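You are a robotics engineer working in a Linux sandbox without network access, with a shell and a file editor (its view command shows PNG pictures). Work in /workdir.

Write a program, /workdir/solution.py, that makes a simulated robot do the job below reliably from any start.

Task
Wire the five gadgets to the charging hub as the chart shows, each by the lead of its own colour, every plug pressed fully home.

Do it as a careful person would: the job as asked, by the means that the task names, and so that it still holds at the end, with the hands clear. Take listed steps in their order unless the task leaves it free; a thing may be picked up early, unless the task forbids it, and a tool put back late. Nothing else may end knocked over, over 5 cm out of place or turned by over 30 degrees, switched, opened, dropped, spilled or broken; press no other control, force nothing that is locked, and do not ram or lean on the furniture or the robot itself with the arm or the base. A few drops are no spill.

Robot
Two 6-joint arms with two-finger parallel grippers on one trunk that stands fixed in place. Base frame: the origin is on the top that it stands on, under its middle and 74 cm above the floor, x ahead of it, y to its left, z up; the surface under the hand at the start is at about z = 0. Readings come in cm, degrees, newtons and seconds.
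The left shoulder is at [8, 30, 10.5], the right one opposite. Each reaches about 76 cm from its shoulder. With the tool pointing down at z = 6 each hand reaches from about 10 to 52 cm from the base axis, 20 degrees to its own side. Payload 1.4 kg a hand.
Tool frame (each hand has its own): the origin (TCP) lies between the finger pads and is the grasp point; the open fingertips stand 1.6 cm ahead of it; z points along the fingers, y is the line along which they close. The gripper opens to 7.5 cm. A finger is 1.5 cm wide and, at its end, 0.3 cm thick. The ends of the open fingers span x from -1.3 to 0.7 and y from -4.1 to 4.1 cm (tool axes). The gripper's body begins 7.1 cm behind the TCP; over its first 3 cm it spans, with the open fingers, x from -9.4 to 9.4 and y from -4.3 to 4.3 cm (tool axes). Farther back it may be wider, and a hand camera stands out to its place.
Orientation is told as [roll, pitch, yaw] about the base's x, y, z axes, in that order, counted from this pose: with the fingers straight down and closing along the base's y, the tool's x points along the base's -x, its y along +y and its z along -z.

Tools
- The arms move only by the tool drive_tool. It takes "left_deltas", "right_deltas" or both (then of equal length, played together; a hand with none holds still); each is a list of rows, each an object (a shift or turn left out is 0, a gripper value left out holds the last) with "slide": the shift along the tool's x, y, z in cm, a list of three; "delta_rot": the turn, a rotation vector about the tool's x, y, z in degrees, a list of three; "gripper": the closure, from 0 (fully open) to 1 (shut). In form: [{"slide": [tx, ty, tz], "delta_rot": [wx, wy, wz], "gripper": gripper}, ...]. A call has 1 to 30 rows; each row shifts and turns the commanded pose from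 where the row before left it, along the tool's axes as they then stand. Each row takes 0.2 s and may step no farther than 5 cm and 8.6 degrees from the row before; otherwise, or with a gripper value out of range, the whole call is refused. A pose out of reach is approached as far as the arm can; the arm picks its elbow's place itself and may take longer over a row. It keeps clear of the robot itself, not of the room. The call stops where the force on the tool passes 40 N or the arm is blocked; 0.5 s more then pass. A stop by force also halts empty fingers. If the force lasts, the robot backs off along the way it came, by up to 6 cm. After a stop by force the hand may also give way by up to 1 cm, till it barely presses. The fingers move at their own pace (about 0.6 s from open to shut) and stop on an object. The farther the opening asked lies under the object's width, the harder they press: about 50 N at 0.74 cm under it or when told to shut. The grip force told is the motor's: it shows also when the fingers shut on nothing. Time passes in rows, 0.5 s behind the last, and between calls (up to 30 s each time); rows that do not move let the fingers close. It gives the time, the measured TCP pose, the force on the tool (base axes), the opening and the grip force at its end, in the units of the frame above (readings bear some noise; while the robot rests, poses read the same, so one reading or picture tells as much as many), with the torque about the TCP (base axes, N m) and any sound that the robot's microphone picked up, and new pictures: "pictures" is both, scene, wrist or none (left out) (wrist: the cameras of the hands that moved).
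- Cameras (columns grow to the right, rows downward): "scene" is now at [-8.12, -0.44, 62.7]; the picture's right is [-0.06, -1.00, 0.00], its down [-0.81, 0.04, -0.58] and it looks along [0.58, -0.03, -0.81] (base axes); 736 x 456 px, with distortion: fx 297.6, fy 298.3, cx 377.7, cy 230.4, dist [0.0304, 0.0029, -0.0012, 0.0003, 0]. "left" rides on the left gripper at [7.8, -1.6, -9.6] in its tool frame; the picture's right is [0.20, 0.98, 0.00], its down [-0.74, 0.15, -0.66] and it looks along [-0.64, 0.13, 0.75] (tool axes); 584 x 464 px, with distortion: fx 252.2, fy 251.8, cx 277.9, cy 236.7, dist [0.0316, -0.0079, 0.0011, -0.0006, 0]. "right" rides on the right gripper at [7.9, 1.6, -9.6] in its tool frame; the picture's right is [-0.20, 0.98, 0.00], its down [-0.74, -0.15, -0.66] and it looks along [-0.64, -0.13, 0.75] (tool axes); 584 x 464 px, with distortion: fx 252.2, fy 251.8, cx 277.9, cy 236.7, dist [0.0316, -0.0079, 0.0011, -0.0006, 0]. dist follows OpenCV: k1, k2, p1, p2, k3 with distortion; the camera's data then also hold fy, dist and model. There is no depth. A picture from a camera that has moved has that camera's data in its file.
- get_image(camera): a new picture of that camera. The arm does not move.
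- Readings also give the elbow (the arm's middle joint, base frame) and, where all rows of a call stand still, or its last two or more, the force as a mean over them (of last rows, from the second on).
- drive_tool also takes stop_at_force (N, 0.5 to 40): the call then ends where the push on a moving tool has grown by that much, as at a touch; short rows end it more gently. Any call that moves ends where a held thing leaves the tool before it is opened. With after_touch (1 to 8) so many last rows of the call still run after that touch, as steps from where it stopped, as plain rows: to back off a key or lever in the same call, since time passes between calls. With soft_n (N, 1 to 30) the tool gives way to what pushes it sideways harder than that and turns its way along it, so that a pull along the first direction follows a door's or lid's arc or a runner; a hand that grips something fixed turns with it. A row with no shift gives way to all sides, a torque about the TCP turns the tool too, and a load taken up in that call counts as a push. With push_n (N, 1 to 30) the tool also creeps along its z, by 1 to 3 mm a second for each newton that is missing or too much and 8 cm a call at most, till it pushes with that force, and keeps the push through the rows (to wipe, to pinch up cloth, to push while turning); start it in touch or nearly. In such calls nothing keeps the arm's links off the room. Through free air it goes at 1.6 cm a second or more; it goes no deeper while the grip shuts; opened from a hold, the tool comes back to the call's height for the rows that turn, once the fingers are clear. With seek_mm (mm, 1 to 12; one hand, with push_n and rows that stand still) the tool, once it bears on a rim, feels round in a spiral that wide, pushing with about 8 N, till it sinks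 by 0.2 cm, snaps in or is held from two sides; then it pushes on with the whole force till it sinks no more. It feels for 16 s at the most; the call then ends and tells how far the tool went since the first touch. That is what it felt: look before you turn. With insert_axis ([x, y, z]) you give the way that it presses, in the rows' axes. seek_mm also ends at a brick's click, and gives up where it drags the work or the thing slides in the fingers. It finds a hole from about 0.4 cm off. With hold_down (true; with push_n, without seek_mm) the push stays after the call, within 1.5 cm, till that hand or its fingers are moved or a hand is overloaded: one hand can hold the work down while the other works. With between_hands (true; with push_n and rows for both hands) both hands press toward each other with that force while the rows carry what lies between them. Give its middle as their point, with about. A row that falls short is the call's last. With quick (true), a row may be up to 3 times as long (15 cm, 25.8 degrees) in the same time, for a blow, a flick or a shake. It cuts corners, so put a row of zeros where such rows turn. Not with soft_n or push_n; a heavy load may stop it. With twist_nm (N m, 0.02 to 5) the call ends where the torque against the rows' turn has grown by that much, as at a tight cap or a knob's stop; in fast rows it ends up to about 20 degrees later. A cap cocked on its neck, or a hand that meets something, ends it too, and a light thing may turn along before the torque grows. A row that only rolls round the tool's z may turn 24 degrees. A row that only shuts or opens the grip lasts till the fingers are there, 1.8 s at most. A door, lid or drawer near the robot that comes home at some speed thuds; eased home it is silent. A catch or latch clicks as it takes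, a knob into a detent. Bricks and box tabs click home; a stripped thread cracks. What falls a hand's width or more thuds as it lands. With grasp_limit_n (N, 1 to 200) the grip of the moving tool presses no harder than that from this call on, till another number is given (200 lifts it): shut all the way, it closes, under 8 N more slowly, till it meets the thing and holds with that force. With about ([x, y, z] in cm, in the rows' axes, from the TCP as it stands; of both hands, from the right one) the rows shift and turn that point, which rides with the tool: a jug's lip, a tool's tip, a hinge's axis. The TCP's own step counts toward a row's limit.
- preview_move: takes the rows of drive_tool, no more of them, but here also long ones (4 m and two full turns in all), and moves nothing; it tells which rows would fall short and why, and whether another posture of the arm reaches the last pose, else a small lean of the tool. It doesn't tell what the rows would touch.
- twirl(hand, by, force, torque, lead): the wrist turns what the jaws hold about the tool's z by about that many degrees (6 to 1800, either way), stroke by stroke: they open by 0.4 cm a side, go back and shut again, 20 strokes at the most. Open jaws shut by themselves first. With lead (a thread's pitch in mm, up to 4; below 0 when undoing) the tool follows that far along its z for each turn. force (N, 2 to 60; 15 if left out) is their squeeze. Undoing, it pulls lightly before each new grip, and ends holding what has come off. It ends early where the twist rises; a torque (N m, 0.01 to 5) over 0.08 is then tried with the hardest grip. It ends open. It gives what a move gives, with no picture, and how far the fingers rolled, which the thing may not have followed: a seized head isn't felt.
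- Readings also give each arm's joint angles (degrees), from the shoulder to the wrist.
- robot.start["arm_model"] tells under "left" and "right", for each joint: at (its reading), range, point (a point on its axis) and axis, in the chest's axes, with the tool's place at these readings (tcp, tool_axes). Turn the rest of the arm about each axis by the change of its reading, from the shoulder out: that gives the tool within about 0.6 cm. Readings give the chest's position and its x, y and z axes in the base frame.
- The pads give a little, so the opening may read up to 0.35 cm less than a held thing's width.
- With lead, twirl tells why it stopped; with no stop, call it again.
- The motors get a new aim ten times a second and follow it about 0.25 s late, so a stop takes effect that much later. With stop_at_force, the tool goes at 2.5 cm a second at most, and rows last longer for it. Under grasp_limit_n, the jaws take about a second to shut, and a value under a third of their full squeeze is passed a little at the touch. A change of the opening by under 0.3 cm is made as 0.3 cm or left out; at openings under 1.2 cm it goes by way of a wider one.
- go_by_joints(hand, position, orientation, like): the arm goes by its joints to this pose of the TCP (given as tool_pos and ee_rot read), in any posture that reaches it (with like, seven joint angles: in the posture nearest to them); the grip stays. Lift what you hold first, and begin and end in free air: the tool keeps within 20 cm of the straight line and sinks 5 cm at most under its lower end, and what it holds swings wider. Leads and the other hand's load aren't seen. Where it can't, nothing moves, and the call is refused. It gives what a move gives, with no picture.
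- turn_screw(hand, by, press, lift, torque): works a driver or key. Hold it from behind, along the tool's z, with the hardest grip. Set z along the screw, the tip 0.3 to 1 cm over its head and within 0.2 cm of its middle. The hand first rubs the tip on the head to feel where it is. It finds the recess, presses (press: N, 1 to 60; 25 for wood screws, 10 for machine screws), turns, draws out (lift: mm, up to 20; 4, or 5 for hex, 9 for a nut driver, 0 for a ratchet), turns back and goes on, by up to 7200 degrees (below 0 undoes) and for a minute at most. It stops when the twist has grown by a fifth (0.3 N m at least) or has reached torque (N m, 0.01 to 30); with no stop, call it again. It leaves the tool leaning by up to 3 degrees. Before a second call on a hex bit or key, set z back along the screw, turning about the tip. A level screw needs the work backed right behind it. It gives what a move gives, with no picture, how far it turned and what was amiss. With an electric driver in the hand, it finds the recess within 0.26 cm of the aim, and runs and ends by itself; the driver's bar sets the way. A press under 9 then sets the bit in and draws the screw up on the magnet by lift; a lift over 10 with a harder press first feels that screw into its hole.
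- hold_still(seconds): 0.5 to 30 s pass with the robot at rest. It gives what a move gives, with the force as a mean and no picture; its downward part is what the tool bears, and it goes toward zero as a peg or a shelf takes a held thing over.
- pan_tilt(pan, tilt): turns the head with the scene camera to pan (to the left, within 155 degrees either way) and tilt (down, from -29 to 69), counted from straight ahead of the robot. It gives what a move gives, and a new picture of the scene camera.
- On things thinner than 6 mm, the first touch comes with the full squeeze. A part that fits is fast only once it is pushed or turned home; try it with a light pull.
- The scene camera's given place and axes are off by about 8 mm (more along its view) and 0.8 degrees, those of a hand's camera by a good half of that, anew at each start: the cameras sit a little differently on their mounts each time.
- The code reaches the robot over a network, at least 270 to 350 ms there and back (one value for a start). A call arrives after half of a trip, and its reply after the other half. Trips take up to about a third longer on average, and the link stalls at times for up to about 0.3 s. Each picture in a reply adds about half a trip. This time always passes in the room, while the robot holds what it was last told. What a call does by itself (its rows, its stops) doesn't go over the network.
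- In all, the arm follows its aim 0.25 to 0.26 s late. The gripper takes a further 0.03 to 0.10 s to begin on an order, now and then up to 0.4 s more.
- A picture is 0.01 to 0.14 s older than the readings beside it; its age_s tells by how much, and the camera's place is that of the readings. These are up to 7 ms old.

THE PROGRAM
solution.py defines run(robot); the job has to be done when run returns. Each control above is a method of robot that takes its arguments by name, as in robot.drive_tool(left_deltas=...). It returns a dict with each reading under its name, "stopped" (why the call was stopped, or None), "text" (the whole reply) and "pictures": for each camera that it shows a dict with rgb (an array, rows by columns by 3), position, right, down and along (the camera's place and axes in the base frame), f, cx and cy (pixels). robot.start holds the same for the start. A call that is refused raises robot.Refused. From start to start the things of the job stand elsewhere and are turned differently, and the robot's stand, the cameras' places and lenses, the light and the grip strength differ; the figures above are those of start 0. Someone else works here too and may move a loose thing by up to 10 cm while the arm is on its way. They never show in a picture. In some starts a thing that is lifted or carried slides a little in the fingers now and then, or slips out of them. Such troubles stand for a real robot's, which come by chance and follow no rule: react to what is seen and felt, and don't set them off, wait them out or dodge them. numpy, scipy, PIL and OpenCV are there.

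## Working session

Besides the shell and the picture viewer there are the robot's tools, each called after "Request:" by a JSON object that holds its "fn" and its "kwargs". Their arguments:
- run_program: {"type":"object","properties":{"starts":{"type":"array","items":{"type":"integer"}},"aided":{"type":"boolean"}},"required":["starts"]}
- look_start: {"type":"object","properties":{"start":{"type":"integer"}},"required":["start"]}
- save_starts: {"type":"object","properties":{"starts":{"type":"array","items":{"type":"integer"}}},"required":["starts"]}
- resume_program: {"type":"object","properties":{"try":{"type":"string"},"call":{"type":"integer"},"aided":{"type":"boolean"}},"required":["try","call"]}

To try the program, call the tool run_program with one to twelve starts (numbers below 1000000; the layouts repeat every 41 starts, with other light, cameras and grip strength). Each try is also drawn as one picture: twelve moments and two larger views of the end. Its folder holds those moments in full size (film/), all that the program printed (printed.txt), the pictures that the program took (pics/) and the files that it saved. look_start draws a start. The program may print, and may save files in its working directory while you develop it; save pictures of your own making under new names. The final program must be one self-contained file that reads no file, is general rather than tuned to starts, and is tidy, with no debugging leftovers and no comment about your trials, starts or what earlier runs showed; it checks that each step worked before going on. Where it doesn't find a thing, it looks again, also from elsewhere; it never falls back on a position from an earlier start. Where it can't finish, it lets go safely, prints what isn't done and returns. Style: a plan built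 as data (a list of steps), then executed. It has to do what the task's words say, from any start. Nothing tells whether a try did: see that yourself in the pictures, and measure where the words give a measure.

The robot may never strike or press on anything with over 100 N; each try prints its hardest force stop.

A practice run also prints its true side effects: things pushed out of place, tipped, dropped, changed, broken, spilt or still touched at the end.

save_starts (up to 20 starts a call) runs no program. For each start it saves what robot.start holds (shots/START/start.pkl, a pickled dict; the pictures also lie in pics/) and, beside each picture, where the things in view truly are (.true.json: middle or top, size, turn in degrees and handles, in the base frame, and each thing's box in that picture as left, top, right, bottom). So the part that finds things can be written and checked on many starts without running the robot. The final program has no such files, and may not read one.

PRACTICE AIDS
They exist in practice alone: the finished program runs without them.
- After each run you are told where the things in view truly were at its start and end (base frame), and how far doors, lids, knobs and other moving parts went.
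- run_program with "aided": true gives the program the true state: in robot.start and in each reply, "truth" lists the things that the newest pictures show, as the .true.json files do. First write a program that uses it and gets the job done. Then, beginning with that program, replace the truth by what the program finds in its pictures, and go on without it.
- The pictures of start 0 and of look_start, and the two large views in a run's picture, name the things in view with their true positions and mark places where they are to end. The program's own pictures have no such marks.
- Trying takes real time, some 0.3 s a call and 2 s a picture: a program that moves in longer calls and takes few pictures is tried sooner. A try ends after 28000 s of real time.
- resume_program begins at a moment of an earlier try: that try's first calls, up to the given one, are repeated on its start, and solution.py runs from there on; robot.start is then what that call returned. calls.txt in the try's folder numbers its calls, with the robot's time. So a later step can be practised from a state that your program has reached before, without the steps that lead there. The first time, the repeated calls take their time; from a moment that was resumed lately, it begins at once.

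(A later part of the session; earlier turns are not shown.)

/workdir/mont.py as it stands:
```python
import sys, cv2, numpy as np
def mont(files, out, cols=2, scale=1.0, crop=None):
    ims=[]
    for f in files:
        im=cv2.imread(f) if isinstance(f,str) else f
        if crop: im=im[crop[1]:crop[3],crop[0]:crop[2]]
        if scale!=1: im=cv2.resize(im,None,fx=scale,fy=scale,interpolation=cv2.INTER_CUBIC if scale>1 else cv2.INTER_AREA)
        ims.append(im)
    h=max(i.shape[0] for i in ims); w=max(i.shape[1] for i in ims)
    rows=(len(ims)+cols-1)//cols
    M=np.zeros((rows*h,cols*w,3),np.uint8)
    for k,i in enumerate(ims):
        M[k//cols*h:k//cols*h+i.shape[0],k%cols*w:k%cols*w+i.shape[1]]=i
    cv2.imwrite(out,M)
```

View /workdir/v/a.png

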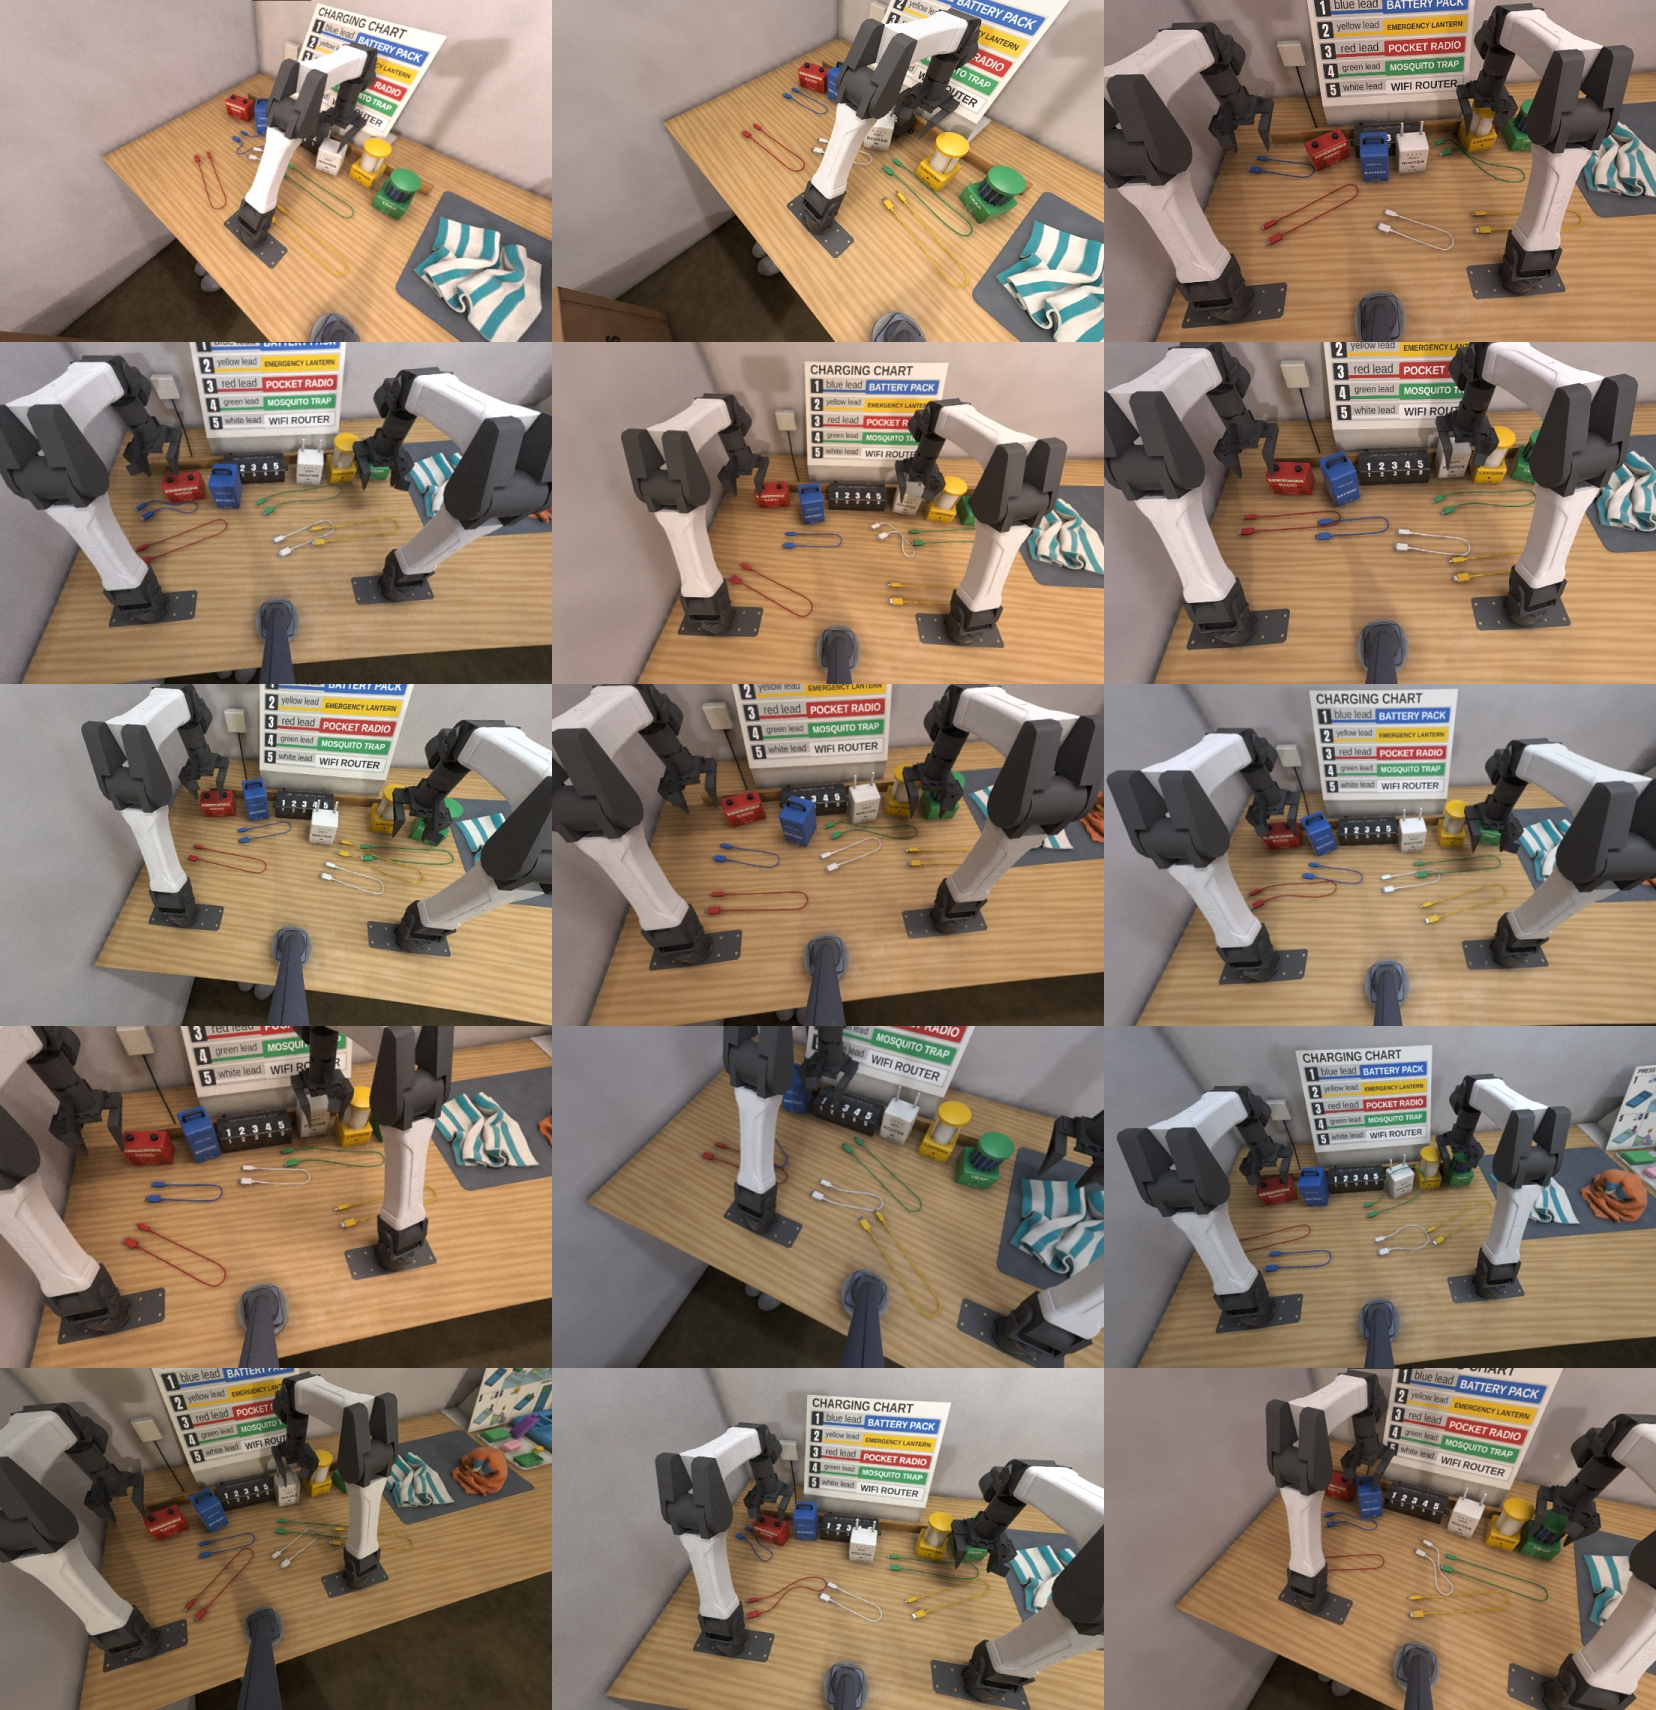

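View /workdir/v/b.png

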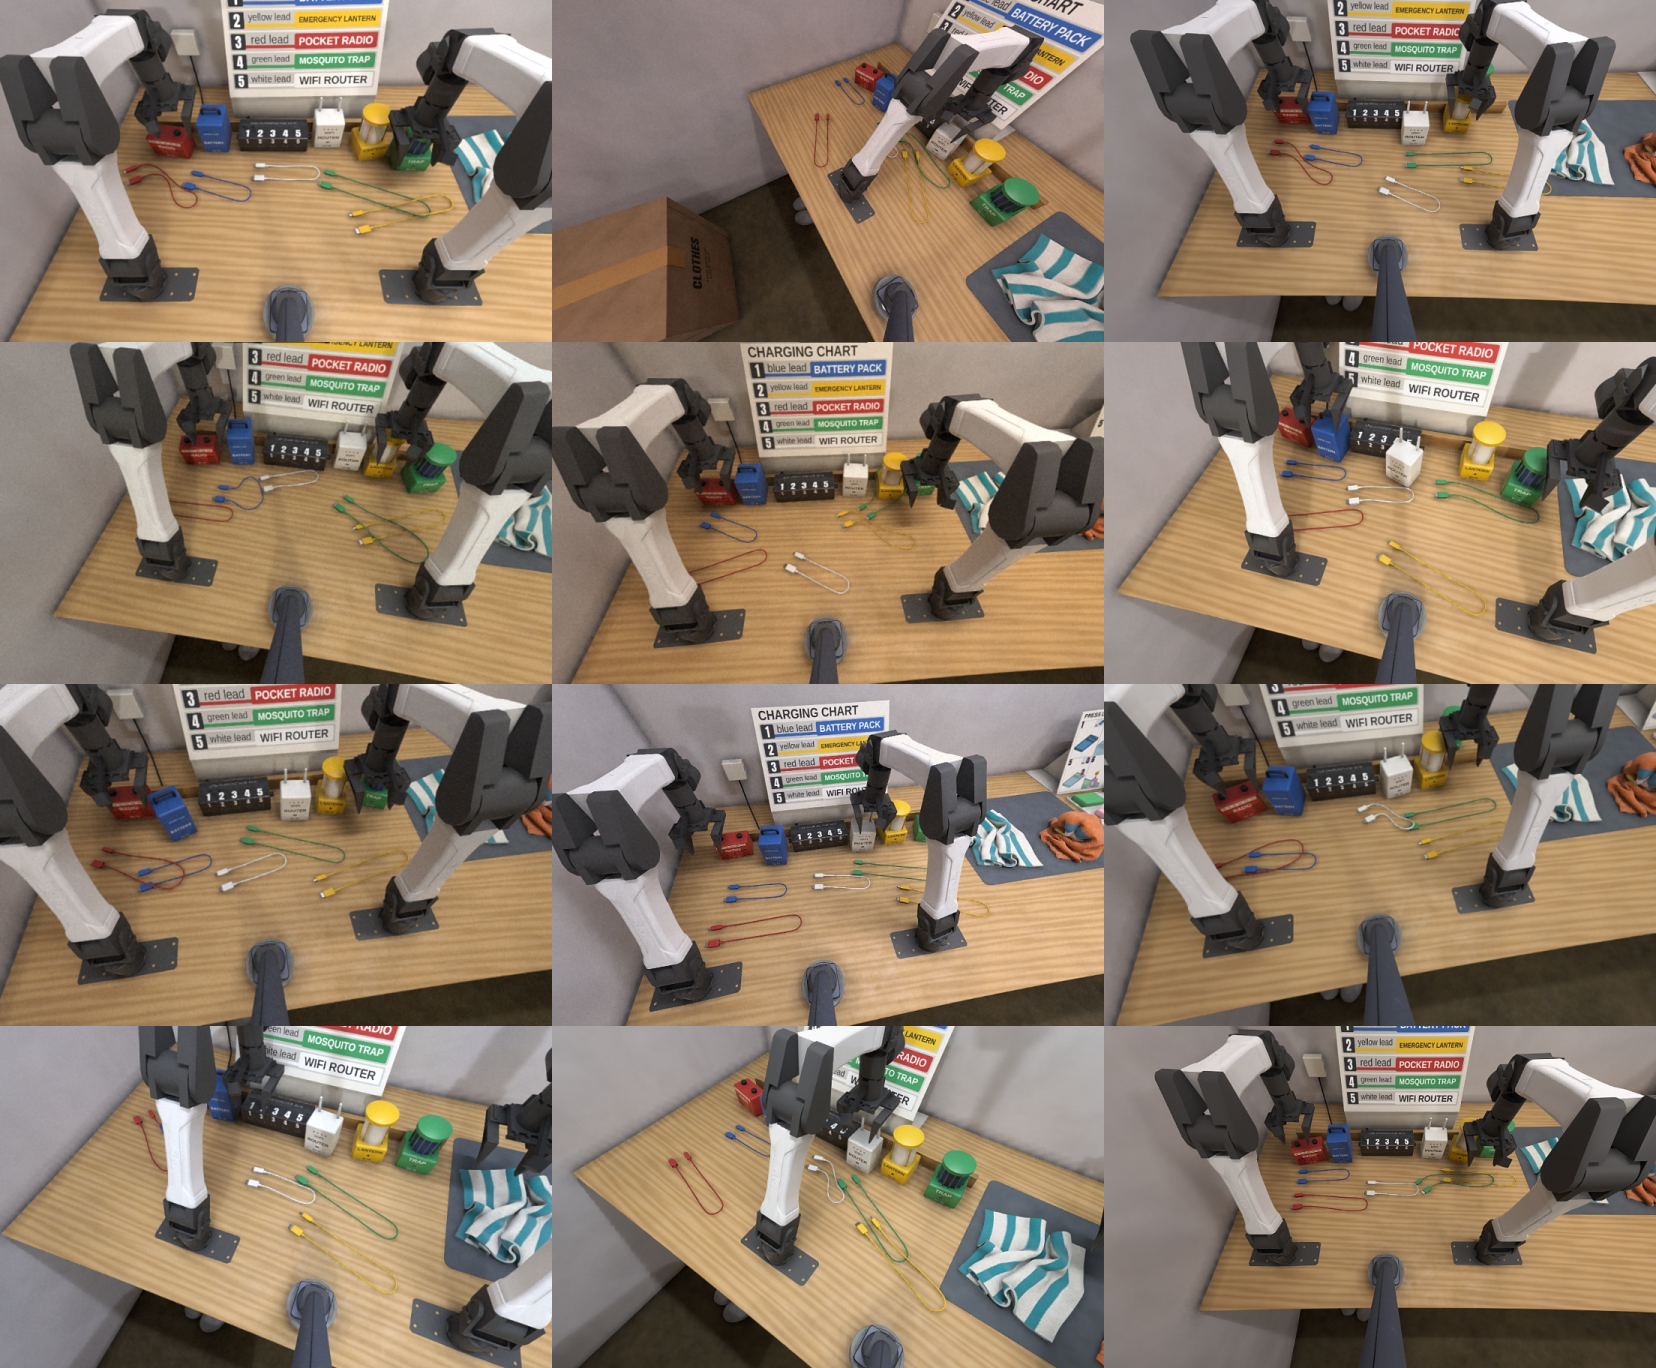

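Request:
{"fn": "save_starts", "kwargs": {"starts": [40,70]}}

```text
shots/40: start.pkl, pics/000_scene.true.json, pics/000_right.true.json, pics/000_left.true.json
shots/70: start.pkl, pics/000_scene.true.json, pics/000_right.true.json, pics/000_left.true.json
```

```bash
cd /workdir; cat > tr.py <<'E'
import json,glob,sys
def truth(s):
    T={}
    for c in ['scene','left','right']:
        for t in json.load(open(f'shots/{s}/pics/000_{c}.true.json'))['things']: T[t['name']]=t
    return T
if __name__=='__main__':
    names={}
    for s in list(range(41))+[70]:
        if s==29: continue
        T=truth(s)
        for n,t in T.items():
            names.setdefault(n,[]).append((s,t))
    for n,l in names.items():
        print(n,len(l),{k:v for k,v in l[0][1].items() if k not in('name','box','corners')})
E
python3 tr.py; python3 - <<'E'
import sys; sys.path.insert(0,'/workdir')
from tr import *
for s in list(range(41))+[70]:
    if s==29: continue
    T=truth(s)
    print(s,' | '.join(f"{n.split()[-1][:4]} {t['centre'][0]:.0f},{t['centre'][1]:.0f},{t['yaw']:.0f}" for n,t in T.items() if 'plug' not in n and 'lead' not in n))
E
```

```text
red lead 41 {'centre': [21.7, 26.8, 0.2], 'top_z': 0.6}
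red small plug 35 {'centre': [23.9, 40.2, 0.6], 'size': [1.2, 1.1, 4.6], 'yaw': 0.0, 'tilt': 90, 'foot_top_z': [0.0, 1.1]}
blue lead 41 {'centre': [30.1, 24.4, 0.2], 'top_z': 0.5}
blue wide plug 41 {'centre': [29.6, 34.5, 0.5], 'size': [1.8, 1.0, 4.5], 'yaw': -10.0, 'tilt': 90, 'foot_top_z': [0.0, 1.0]}
blue small plug 41 {'centre': [33.9, 33.6, 0.5], 'size': [1.4, 0.9, 4.2], 'yaw': -10.0, 'tilt': 90, 'foot_top_z': [0.0, 0.9]}
white lead 41 {'centre': [24.0, -9.8, 0.2], 'top_z': 0.5}
white wide plug 40 {'centre': [21.2, -0.1, 0.5], 'size': [1.8, 1.0, 4.5], 'yaw': 4.0, 'tilt': 90, 'foot_top_z': [0.0, 1.0]}
white small plug 41 {'centre': [25.6, 0.0, 0.5], 'size': [1.4, 0.9, 4.2], 'yaw': 4.0, 'tilt': 90, 'foot_top_z': [0.0, 0.9]}
yellow lead 41 {'centre': [15.7, -26.2, 0.2], 'top_z': 0.6}
yellow wide plug 41 {'centre': [13.3, -12.3, 0.5], 'size': [1.8, 1.0, 4.5], 'yaw': 1.0, 'tilt': 90, 'foot_top_z': [0.0, 1.0]}
yellow small plug 41 {'centre': [17.7, -12.2, 0.6], 'size': [1.2, 1.1, 4.6], 'yaw': 1.0, 'tilt': 90, 'foot_top_z': [0.0, 1.1]}
green lead 41 {'centre': [35.9, -27.3, 0.2], 'top_z': 0.5}
green wide plug 41 {'centre': [37.0, -13.8, 0.5], 'size': [1.8, 1.0, 4.5], 'yaw': 12.0, 'tilt': 90, 'foot_top_z': [0.0, 1.0]}
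green small plug 41 {'centre': [41.3, -13.0, 0.5], 'size': [1.4, 0.9, 4.2], 'yaw': 12.0, 'tilt': 90, 'foot_top_z': [0.0, 0.9]}
emergency lantern 11 {'centre': [45.6, -22.6, 7.5], 'size': [8.2, 8.2, 15.0], 'yaw': -85.0, 'tilt': 0, 'foot_top_z': [0.0, 15.0]}
pocket radio 20 {'centre': [45.0, 32.5, 4.3], 'size': [11.0, 6.0, 8.5], 'yaw': -94.0, 'tilt': 0, 'foot_top_z': [0.0, 8.5]}
red wide plug 33 {'centre': [12.1, 68.3, 0.5], 'size': [1.8, 1.0, 4.5], 'yaw': -19.0, 'tilt': 90, 'foot_top_z': [0.0, 1.0]}
wifi router 10 {'centre': [47.6, 27.4, 7.3], 'size': [8.0, 6.5, 14.5], 'yaw': -91.0, 'tilt': 0, 'foot_top_z': [0.0, 14.5]}
battery pack 11 {'centre': [47.1, 26.2, 6.9], 'size': [7.2, 8.5, 13.8], 'yaw': -90.0, 'tilt': 0, 'foot_top_z': [0.0, 13.9]}
mosquito trap 3 {'centre': [46.9, -34.2, 6.8], 'size': [8.8, 8.8, 13.5], 'yaw': -88.0, 'tilt': 0, 'foot_top_z': [0.0, 13.5]}
towel 1 {'centre': [36.1, -39.3, 1.3], 'top_z': 5.0, 'own_corners': [[26.4, -27.3, 0.9], [22.1, -47.6, 0.9], [48.7, -50.3, 0.5], [46.6, -27.3, 0.4]], 'lies_open': 0.46}
0 lant 46,-23,-85 | radi 45,32,-94
1 rout 48,27,-91
2 pack 47,26,-90 | radi 44,38,-102 | lant 46,-19,-94
3 lant 47,-23,-88
4 radi 41,31,-86
5 rout 37,38,-84 | lant 44,18,-98
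6 pack 42,24,-95
7 radi 43,24,-78
8 radi 46,33,-68
9 lant 46,-24,-94
10 radi 41,33,-102
11 pack 43,40,-73
12 rout 42,29,-77
13 rout 38,38,-57
14 lant 47,-32,-82
15 radi 41,26,-85
16 rout 46,-23,-103
17 radi 44,23,-96
18 radi 45,30,-82
19 radi 46,21,-74
20 radi 46,33,-86
21 rout 48,-22,-90
22 pack 46,42,-78
23 radi 44,32,-79 | trap 47,-34,-88 | lant 46,-22,-87
24 rout 43,-20,-91
25 radi 42,32,-104
26 pack 42,29,-60 | trap 45,-24,-91 | lant 45,-14,-89
27 radi 44,34,-99
28 rout 44,29,-79
30 lant 46,-24,-96
31 radi 43,35,-80 | lant 47,-22,-91 | pack 46,22,-80
32 radi 47,33,-94 | pack 47,21,-91 | lant 46,-25,-97
33 pack 43,29,-100 | trap 41,-25,-103 | radi 46,42,-105
34 pack 41,21,-66
35 rout 43,-20,-98
36 radi 43,34,-70 | pack 43,20,-101
37 pack 46,41,-83
38 rout 43,28,-92
39 radi 43,28,-77
40 radi 43,32,-116Traceback (most recent call last):
  File "<stdin>", line 6, in <module>
  File "<stdin>", line 6, in <genexpr>
KeyError: 'yaw'
```

```bash
cd /workdir; cat > solution.py <<'E'
import numpy as np, os, sys, time, json
from scipy.spatial.transform import Rotation as Rot
R0=np.diag([-1.,1,-1])
def rpy(r): return Rot.from_euler('xyz',r,degrees=True).as_matrix()@R0
def pose(r,h): return np.array(r[h+'_tool_pos']), rpy(r[h+'_ee_rot'])
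def rows(p0,R0_,p1,R1,step=3,ang=6,g=None):
    rv=Rot.from_matrix(R0_.T@R1).as_rotvec()
    n=int(max(1,np.ceil(np.linalg.norm(p1-p0)/step),np.ceil(np.degrees(np.linalg.norm(rv))/ang)))
    out=[]
    for i in range(n):
        R=R0_@Rot.from_rotvec(rv*i/n).as_matrix()
        d=dict(slide=(R.T@(p1-p0)/n).tolist(),delta_rot=np.degrees(rv/n).tolist())
        if g is not None: d['gripper']=g
        out.append(d)
    return out
def run(robot):
    print(os.getcwd(), os.path.exists('/workdir/tr.py'), [a for a in dir(robot) if not a.startswith('_')])
    r=robot.start
    print(json.dumps(r.get('truth'))[:300])
    def go(h,p,e,**k):
        nonlocal r
        p0,R=pose(r,h)
        t=time.time()
        r=robot.drive_tool(**{h+'_deltas':rows(p0,R,np.array(p,float),rpy(e),g=k.pop('g',None))},**k)
        print(h,p,e,'->',r[h+'_tool_pos'],r[h+'_ee_rot'],r[h+'_wrist_force'],r['stopped'],r['t'],round(time.time()-t,1))
        if 'truth' in r: print([(t['name'],t['centre'],t.get('size'),t.get('yaw')) for t in r['truth'] if 'lead' not in t['name'] and 'plug' not in t['name']] if isinstance(r['truth'],list) else r['truth'])
    go('left',[30,29,14],[0,0,0])
    go('right',[30,-22,14],[0,0,0])
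    go('left',[36,29,6],[0,-25,0],pictures='wrist')
    print(r['text'])
    print({k:v for k,v in r.items() if k not in('text','pictures','truth')})
    go('left',[37,20,5],[0,-25,0],pictures='wrist')
    go('left',[38,6,5],[0,-25,0],pictures='wrist')
    go('right',[37,-20,5],[0,-25,0],pictures='wrist')
    go('right',[37,-32,5],[0,-25,0],pictures='wrist')
    go('left',[30,25,14],[0,-10,0])
    go('right',[37,-9,5],[0,-25,0],pictures='both')
    go('right',[24,-3,7],[0,0,0],pictures='both')
    go('right',[21,-3,6],[0,0,80],pictures='both')
    for i in range(3):
        r=robot.drive_tool(right_deltas=[{}]); print(r['right_tool_pos'],r['right_ee_rot'],r['t'])
    print(robot.preview_move(right_deltas=[dict(slide=[0,60,0])])['text'])
E
```

```text
(no output)
```

Request:
{"fn": "run_program", "kwargs": {"starts": [0], "aided": true}}

```text
start 0: the program ran to its end; ended at 29 s after 15 calls; force stops 0; side effects: none; picture: runs/004_start0/film.png
truly, at the start (base frame, cm): red lead middle [21.7, 26.8, 0.2]; red small plug middle [23.9, 40.2, 0.6], turned 0.0 degrees; blue lead middle [30.1, 24.4, 0.2]; blue wide plug middle [29.6, 34.5, 0.5], turned -10.0 degrees; blue small plug middle [33.9, 33.6, 0.5], turned -10.0 degrees; white lead middle [24.0, -9.8, 0.2]; white wide plug middle [21.2, -0.1, 0.5], turned 4.0 degrees; white small plug middle [25.6, 0.0, 0.5], turned 4.0 degrees; yellow lead middle [15.7, -26.2, 0.2]; yellow wide plug middle [13.3, -12.3, 0.5], turned 1.0 degrees; yellow small plug middle [17.7, -12.2, 0.6], turned 1.0 degrees; green lead middle [35.9, -27.3, 0.2]; green wide plug middle [37.0, -13.8, 0.5], turned 12.0 degrees; green small plug middle [41.3, -13.0, 0.5], turned 12.0 degrees; emergency lantern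 middle [45.6, -22.6, 7.5], turned -85.0 degrees; pocket radio middle [45.0, 32.5, 4.3], turned -94.0 degrees
truly, at the end (base frame, cm): red lead middle [21.7, 26.8, 0.2]; red wide plug middle [19.5, 40.2, 0.5], turned 0.0 degrees; red small plug middle [23.9, 40.2, 0.6], turned 0.0 degrees; blue lead middle [30.1, 24.4, 0.2]; blue wide plug middle [29.6, 34.5, 0.5], turned -10.0 degrees; blue small plug middle [33.9, 33.6, 0.5], turned -10.0 degrees; white lead middle [24.0, -9.8, 0.2]; white wide plug middle [21.2, -0.1, 0.5], turned 4.0 degrees; white small plug middle [25.6, 0.0, 0.5], turned 4.0 degrees; yellow lead middle [15.7, -26.2, 0.2]; yellow wide plug middle [13.3, -12.3, 0.5], turned 1.0 degrees; yellow small plug middle [17.7, -12.2, 0.6], turned 1.0 degrees; green lead middle [35.9, -27.3, 0.2]; green wide plug middle [37.0, -13.8, 0.5], turned 12.0 degrees; green small plug middle [41.3, -13.0, 0.5], turned 12.0 degrees; battery pack middle [47.0, 20.5, 6.9], turned -87.0 degrees
ght_ee_rot': [0.1, 0.3, 0.2], 'right_wrist_force': [2.1, 0.1, 1.3], 'right_torque': [-0.02, 0.01, 0.0], 'right_width': 7.5, 'right_gripper_force': 0.0, 'right_joint angles': [15.4, 6.0, 0.0, 95.1, 79.2, 89.8, 15.2], 'right_elbow': [10.6, -28.72, 36.8], "left joints allow a turn about the tool's z of": [120.0, -120.0], 'chest position': [0.01, 0.0, 10.49], 'chest axes': [[1.0, 0.0, 0.0], [0.0, 1.0, 0.0], [0.0, 0.0, 1.0]], 'head pan, tilt': [-3.2, 54.3]}
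left [37, 20, 5] [0, -25, 0] -> [36.64, 20.14, 4.89] [0.6, -25.2, -0.5] [-3.0, 2.0, -0.8] None 6.9 3.4
[('battery pack', [47.0, 20.5, 6.9], [7.2, 8.5, 13.8], -87.0), ('pocket radio', [45.0, 32.5, 4.3], [11.0, 6.0, 8.5], -94.0)]
left [38, 6, 5] [0, -25, 0] -> [38.42, 6.0, 5.28] [-0.5, -25.6, 0.1] [-2.2, 2.7, -1.1] None 9.1 3.3
[('emergency lantern', [45.6, -22.6, 7.5], [8.2, 8.2, 15.0], -85.0), ('battery pack', [47.0, 20.5, 6.9], [7.2, 8.5, 13.8], -87.0)]
right [37, -20, 5] [0, -25, 0] -> [36.89, -20.24, 5.34] [-0.6, -25.1, -0.3] [1.3, -0.8, 1.8] None 11.1 4.1
[('emergency lantern', [45.8, -22.6, 7.5], [8.2, 8.2, 15.0], -84.0), ('wifi router', [48.1, -12.2, 7.3], [8.0, 6.5, 14.5], -90.0)]
right [37, -32, 5] [0, -25, 0] -> [37.41, -31.22, 5.12] [0.7, -26.5, 0.9] [1.9, 2.3, 3.3] None 13.1 4.2
[('mosquito trap', [43.7, -40.2, 6.8], [8.8, 8.8, 13.5], -104.0), ('emergency lantern', [45.9, -22.9, 7.5], [8.2, 8.2, 15.0], -82.0)]
left [30, 25, 14] [0, -10, 0] -> [29.97, 24.63, 13.49] [0.6, -9.6, 0.3] [-0.4, -1.0, -1.1] None 15.8 4.7
[('mosquito trap', [43.7, -40.1, 6.8], [8.8, 8.8, 13.5], -104.0), ('emergency lantern', [45.9, -22.9, 7.5], [8.2, 8.2, 15.0], -82.0)]
right [37, -9, 5] [0, -25, 0] -> [36.7, -9.77, 4.54] [0.3, -23.9, -0.4] [-2.8, -1.9, -0.9] None 18.3 5.6
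[('wifi router', [48.1, -12.2, 7.3], [8.0, 6.5, 14.5], -90.0)]
right [24, -3, 7] [0, 0, 0] -> [24.32, -2.95, 7.07] [-0.3, -0.2, -0.2] [-2.2, -2.8, -0.9] None 20.6 3.6
[('battery pack', [47.0, 20.5, 6.9], [7.2, 8.5, 13.8], -87.0)]
right [21, -3, 6] [0, 0, 80] -> [20.89, -2.65, 5.8] [0.4, 0.6, 79.2] [1.8, 2.9, 0.2] None 24.7 6.5
[('battery pack', [47.0, 20.5, 6.9], [7.2, 8.5, 13.8], -87.0)]
[20.89, -2.65, 5.77] [0.4, 0.6, 79.3] 26.1
[20.89, -2.65, 5.77] [0.4, 0.6, 79.3] 27.2
[20.89, -2.65, 5.77] [0.4, 0.6, 79.3] 28.3
right hand would fall short: row 1 (row 1: the arm would meet the robot's body; short by 48.7 cm and 0.0 degrees; no clear posture reaches the last pose from here; it does with the tool turned by [25.0, 17.0, 0.0] degrees about the base axes)
```

```bash
cd /workdir; ls runs/004_start0 runs/004_start0/pics | tr '\n' ' '; head -c 2500 runs/004_start0/printed.txt; echo; cat runs/004_start0/calls.txt | cut -c1-150 | head -5; python3 -c "
from mont import *
import glob
f=sorted(glob.glob('runs/004_start0/pics/*[t].png'))
print(f)
"
```

```text
runs/004_start0: calls.txt film film.png pics printed.txt solution.py  runs/004_start0/pics: 000_left.json 000_left.png 000_right.json 000_right.png 000_scene.json 000_scene.png 003_left.json 003_left.png 004_left.json 004_left.png 006_left.json 006_left.png 007_right.json 007_right.png 008_right.json 008_right.png 011_right.json 011_right.png 011_scene.json 011_scene.png 012_right.json 012_right.png 012_scene.json 012_scene.png 013_right.json 013_right.png 013_scene.json 013_scene.png /workdir/runs/004_start0 True ['Refused', 'start']
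[{"name": "red lead", "centre": [21.7, 26.8, 0.2], "corners": [[19.5, 38.1, 0.5], [20.0, 17.2, 0.2], [23.4, 17.2, 0.2], [23.9, 38.1, 0.6]], "top_z": 0.6}, {"name": "red small plug", "centre": [23.9, 40.2, 0.6], "size": [1.2, 1.1, 4.6], "yaw": 0.0, "tilt": 90, "foot_top_z": [0.0, 1.1]}, {"name": "blu
left [30, 29, 14] [0, 0, 0] -> [30.43, 29.06, 13.97] [-0.1, 0.0, -0.2] [2.0, 0.5, 0.1] None 1.6 2.1
[('emergency lantern', [45.6, -22.6, 7.5], [8.2, 8.2, 15.0], -85.0), ('wifi router', [48.1, -12.2, 7.3], [8.0, 6.5, 14.5], -90.0)]
right [30, -22, 14] [0, 0, 0] -> [30.38, -22.02, 13.92] [0.1, 0.3, 0.2] [1.6, -0.3, 1.8] None 3.1 2.0
[('emergency lantern', [45.6, -22.6, 7.5], [8.2, 8.2, 15.0], -85.0), ('pocket radio', [45.0, 32.5, 4.3], [11.0, 6.0, 8.5], -94.0)]
left [36, 29, 6] [0, -25, 0] -> [35.54, 29.08, 6.03] [-0.2, -24.2, 0.3] [1.8, 0.8, 0.6] None 5.0 3.6
[('pocket radio', [45.0, 32.5, 4.3], [11.0, 6.0, 8.5], -94.0), ('battery pack', [47.0, 20.5, 6.9], [7.2, 8.5, 13.8], -87.0)]
t: 5.0
left_tool_pos: [35.54, 29.08, 6.03]
left_ee_rot: [-0.2, -24.2, 0.3]
left_wrist_force: [1.8, 0.8, 0.6]
left_torque: [0.0, 0.04, -0.07]
left_width: 7.5
left_gripper_force: 0.0
left_joint angles: [1.9, -5.4, 0.0, 125.3, 35.9, 90.7, 2.0]
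left_elbow: [5.5, 30.01, 36.79]
right_tool_pos: [30.37, -22.02, 13.92]
right_ee_rot: [0.1, 0.3, 0.2]
right_wrist_force: [2.1, 0.1, 1.3]
right_torque: [-0.02, 0.01, 0.0]
right_width: 7.5
right_gripper_force: 0.0
right_joint angles: [15.4, 6.0, 0.0, 95.1, 79.2, 89.8, 15.2]
right_elbow: [10.6, -28.72, 36.8]
left joints allow a turn about the tool's z of: [120.0, -120.0]
chest position: [0.01, 0.0, 10.49]
chest axes: [[1.0, 0.0, 0.0], [0.0, 1.0, 0.0], [0.0, 0.0, 1.0]]
head pan, tilt: [-3.2, 54.3]
{'stopped': None, 't': 5.0, 'left_tool_pos': [35.54, 29.08, 6.03], 'left_ee_rot': [-0.2, -24.2, 0.3], 'left_wrist_force': [1.8, 0.8, 0.6], 'left_torque': [0.0, 0.04, -0.07], 'left_width': 7.5, 'left_gripper_force': 0.0, 'left_joint angles': [1.9, -5.4, 0.0, 125.3, 35.9, 90.7, 2.0], 'left_elbow': [5.5, 30.01, 36.79], 'right_tool_pos': [30.37, -22.02, 13.92], 'right_ee_rot': [0.1, 0.3, 0.2], 'right_wrist_force': [2.1, 0.1, 1.3], 'right_torque': [-0.02, 0.01, 0.0], 'right_width': 7.5, 'right_gripper_force': 0.0, 'right_joint angles': [15.4, 6.0, 0.0, 95.1, 79.2, 89.8, 15.2], 'right_elbow': [10.6, -28.72, 36.8], "left joints allow a turn about the tool's z of": [120.0, -120.0], 'chest position': [0.01, 0.0, 10.49]
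1 1.6 s drive_tool
2 3.1 s drive_tool
3 5.0 s drive_tool
4 6.9 s drive_tool
5 9.1 s drive_tool
['runs/004_start0/pics/000_left.png', 'runs/004_start0/pics/000_right.png', 'runs/004_start0/pics/003_left.png', 'runs/004_start0/pics/004_left.png', 'runs/004_start0/pics/006_left.png', 'runs/004_start0/pics/007_right.png', 'runs/004_start0/pics/008_right.png', 'runs/004_start0/pics/011_right.png', 'runs/004_start0/pics/012_right.png', 'runs/004_start0/pics/013_right.png']
```

```bash
cd /workdir; python3 -c "
from mont import *
d='runs/004_start0/pics/'
mont([d+x+'.png' for x in ['003_left','004_left','006_left','007_right','008_right','011_right']],'v/a.png',3)
mont([d+x+'.png' for x in ['012_right','013_right']]+[cv2.resize(cv2.imread(d+'013_scene.png')[130:362,260:552],None,fx=2,fy=2)],'v/b.png',3)
"
```

```text
(no output)
```

View /workdir/v/a.png

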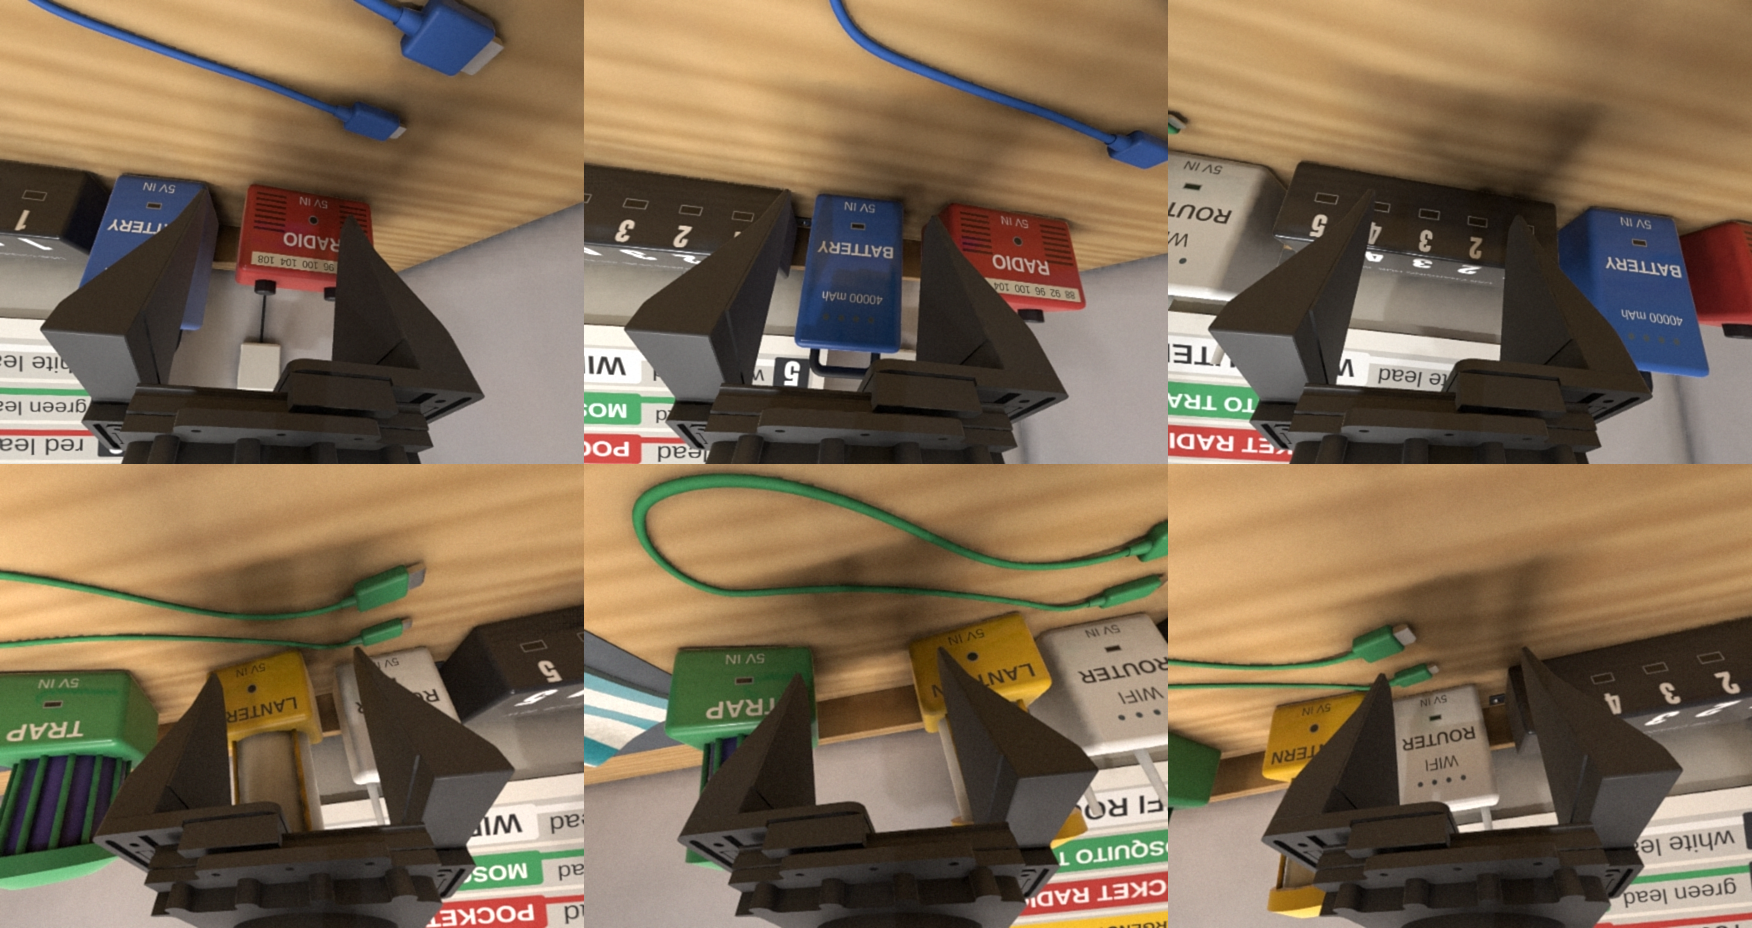

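View /workdir/v/b.png

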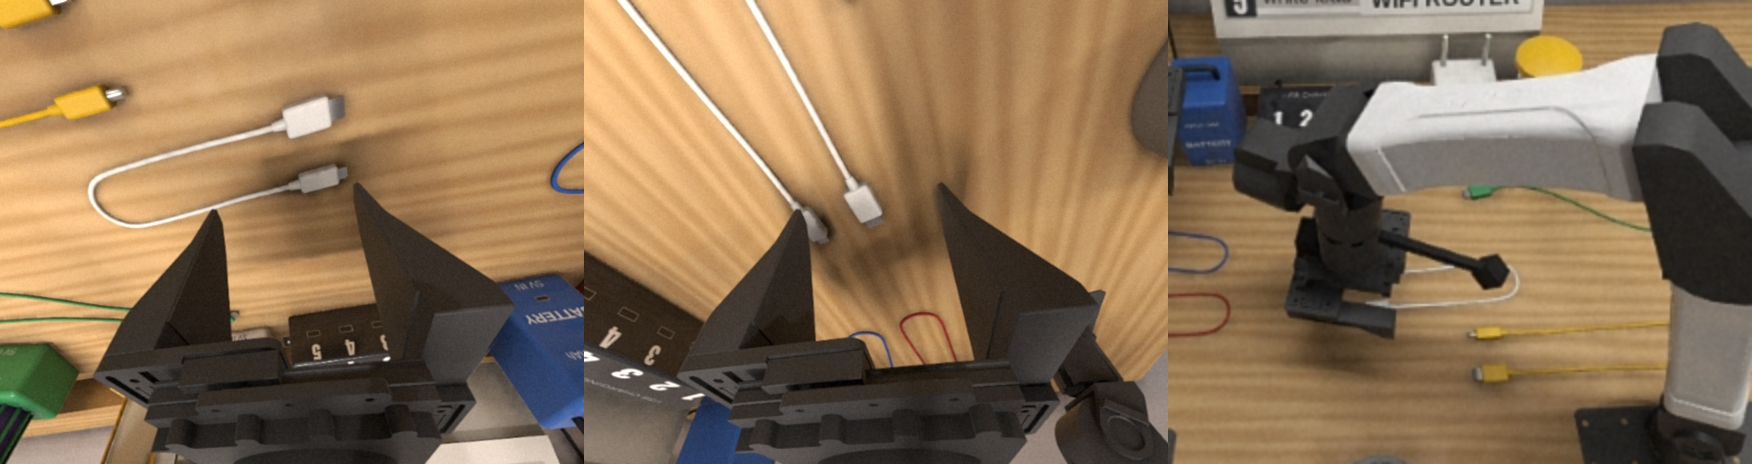

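```bash
cd /workdir; cat > devlib.py <<'E'
import numpy as np, time, pickle
from scipy.spatial.transform import Rotation as Rot
R0=np.diag([-1.,1,-1])
def rpy(r): return Rot.from_euler('xyz',r,degrees=True).as_matrix()@R0
def pose(r,h): return np.array(r[h+'_tool_pos']), rpy(r[h+'_ee_rot'])
def rows(p0,R0_,p1,R1,step=3,ang=7,g=None):
    rv=Rot.from_matrix(R0_.T@R1).as_rotvec()
    n=int(max(1,np.ceil(np.linalg.norm(p1-p0)/step),np.ceil(np.degrees(np.linalg.norm(rv))/ang)))
    out=[]
    for i in range(n):
        R=R0_@Rot.from_rotvec(rv*i/n).as_matrix()
        d=dict(slide=(R.T@(p1-p0)/n).tolist(),delta_rot=np.degrees(rv/n).tolist())
        if g is not None: d['gripper']=g
        out.append(d)
    return out
class Dev:
    def __init__(s,robot):
        s.robot=robot; s.r=robot.start; s.log=[dict(kind='start',r=s.r)]
        s.cmd={h:pose(s.r,h) for h in('left','right')}
    def call(s,name,**k):
        s.r=getattr(s.robot,name)(**k); s.log.append(dict(kind=name,args=k,r=s.r,cmd={h:(p.copy(),R.copy()) for h,(p,R) in s.cmd.items()})); return s.r
    def go(s,h,p,e,g=None,step=3,extra=0,**k):
        p=np.array(p,float); R=rpy(e) if np.ndim(e)==1 else e
        rw=rows(*s.cmd[h],p,R,g=g,step=step)+[{}]*extra; s.cmd[h]=(p,R)
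        r=s.call('drive_tool',**{h+'_deltas':rw},**k)
        print(len(s.log)-1,h[0],np.round(p,2),'err',np.round(pose(r,h)[0]-p,2),r[h+'_ee_rot'],'F',r[h+'_wrist_force'],'w',r[h+'_width'],r['stopped'] or '',r['t'])
        return r
    def save(s): pickle.dump(s.log,open('log.pkl','wb'))
E
cat > solution.py <<'E'
import sys; sys.path.insert(0,'/workdir')
from devlib import *
def run(robot):
    t0=time.time()
    d=Dev(robot)
    for h,s in(('left',1),('right',-1)):
        p,R=d.cmd[h]; d.go(h,p+[-3,0,8],R)
        d.go(h,[24,30*s,22],[0,0,0])
    d.go('right',[14,-52,22],[0,0,-60])
    d.go('left',[14,52,22],[0,0,60])
    d.call('pan_tilt',pan=0,tilt=55); d.call('pan_tilt',pan=0,tilt=25); d.call('pan_tilt',pan=20,tilt=50)
    for h,s in(('left',1),('right',-1)):
        d.go(h,[24,30*s,22],[0,0,0])
        for p,e in [([30,30,12],[0,-25,0]),([33,30,6],[0,-25,-10]),([33,20,6],[0,-25,0]),([33,12,7],[0,-30,15]),([34,4,6],[0,-25,0]),([34,-4,6],[0,-25,10]),([33,-12,7],[0,-25,0]),([30,0,14],[0,-15,-25]),([30,8,18],[0,-40,0]),([33,18,20],[0,-20,-30]),([25,15,10],[0,-25,20]),([28,5,8],[0,-25,60]),([28,15,8],[0,-25,-60]),([30,25,22],[0,-30,-20])]:
            d.go(h,[p[0],p[1]*s,p[2]],[e[0],e[1],e[2]*s],pictures='wrist')
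        if h=='left':
            p=np.array([32,12,6.]); e=[0,-25,0]
            d.go(h,p,e)
            for ax in range(3):
                for dl in [.2]*5+[-.2]*7:
                    p=p.copy(); p[ax]+=dl; d.go(h,p,e)
        d.go(h,[24,30*s,22],[0,0,0])
        d.go(h,[14,52*s,22],[0,0,60*s])
    d.save(); print('real',time.time()-t0)
E
```

```text
(no output)
```

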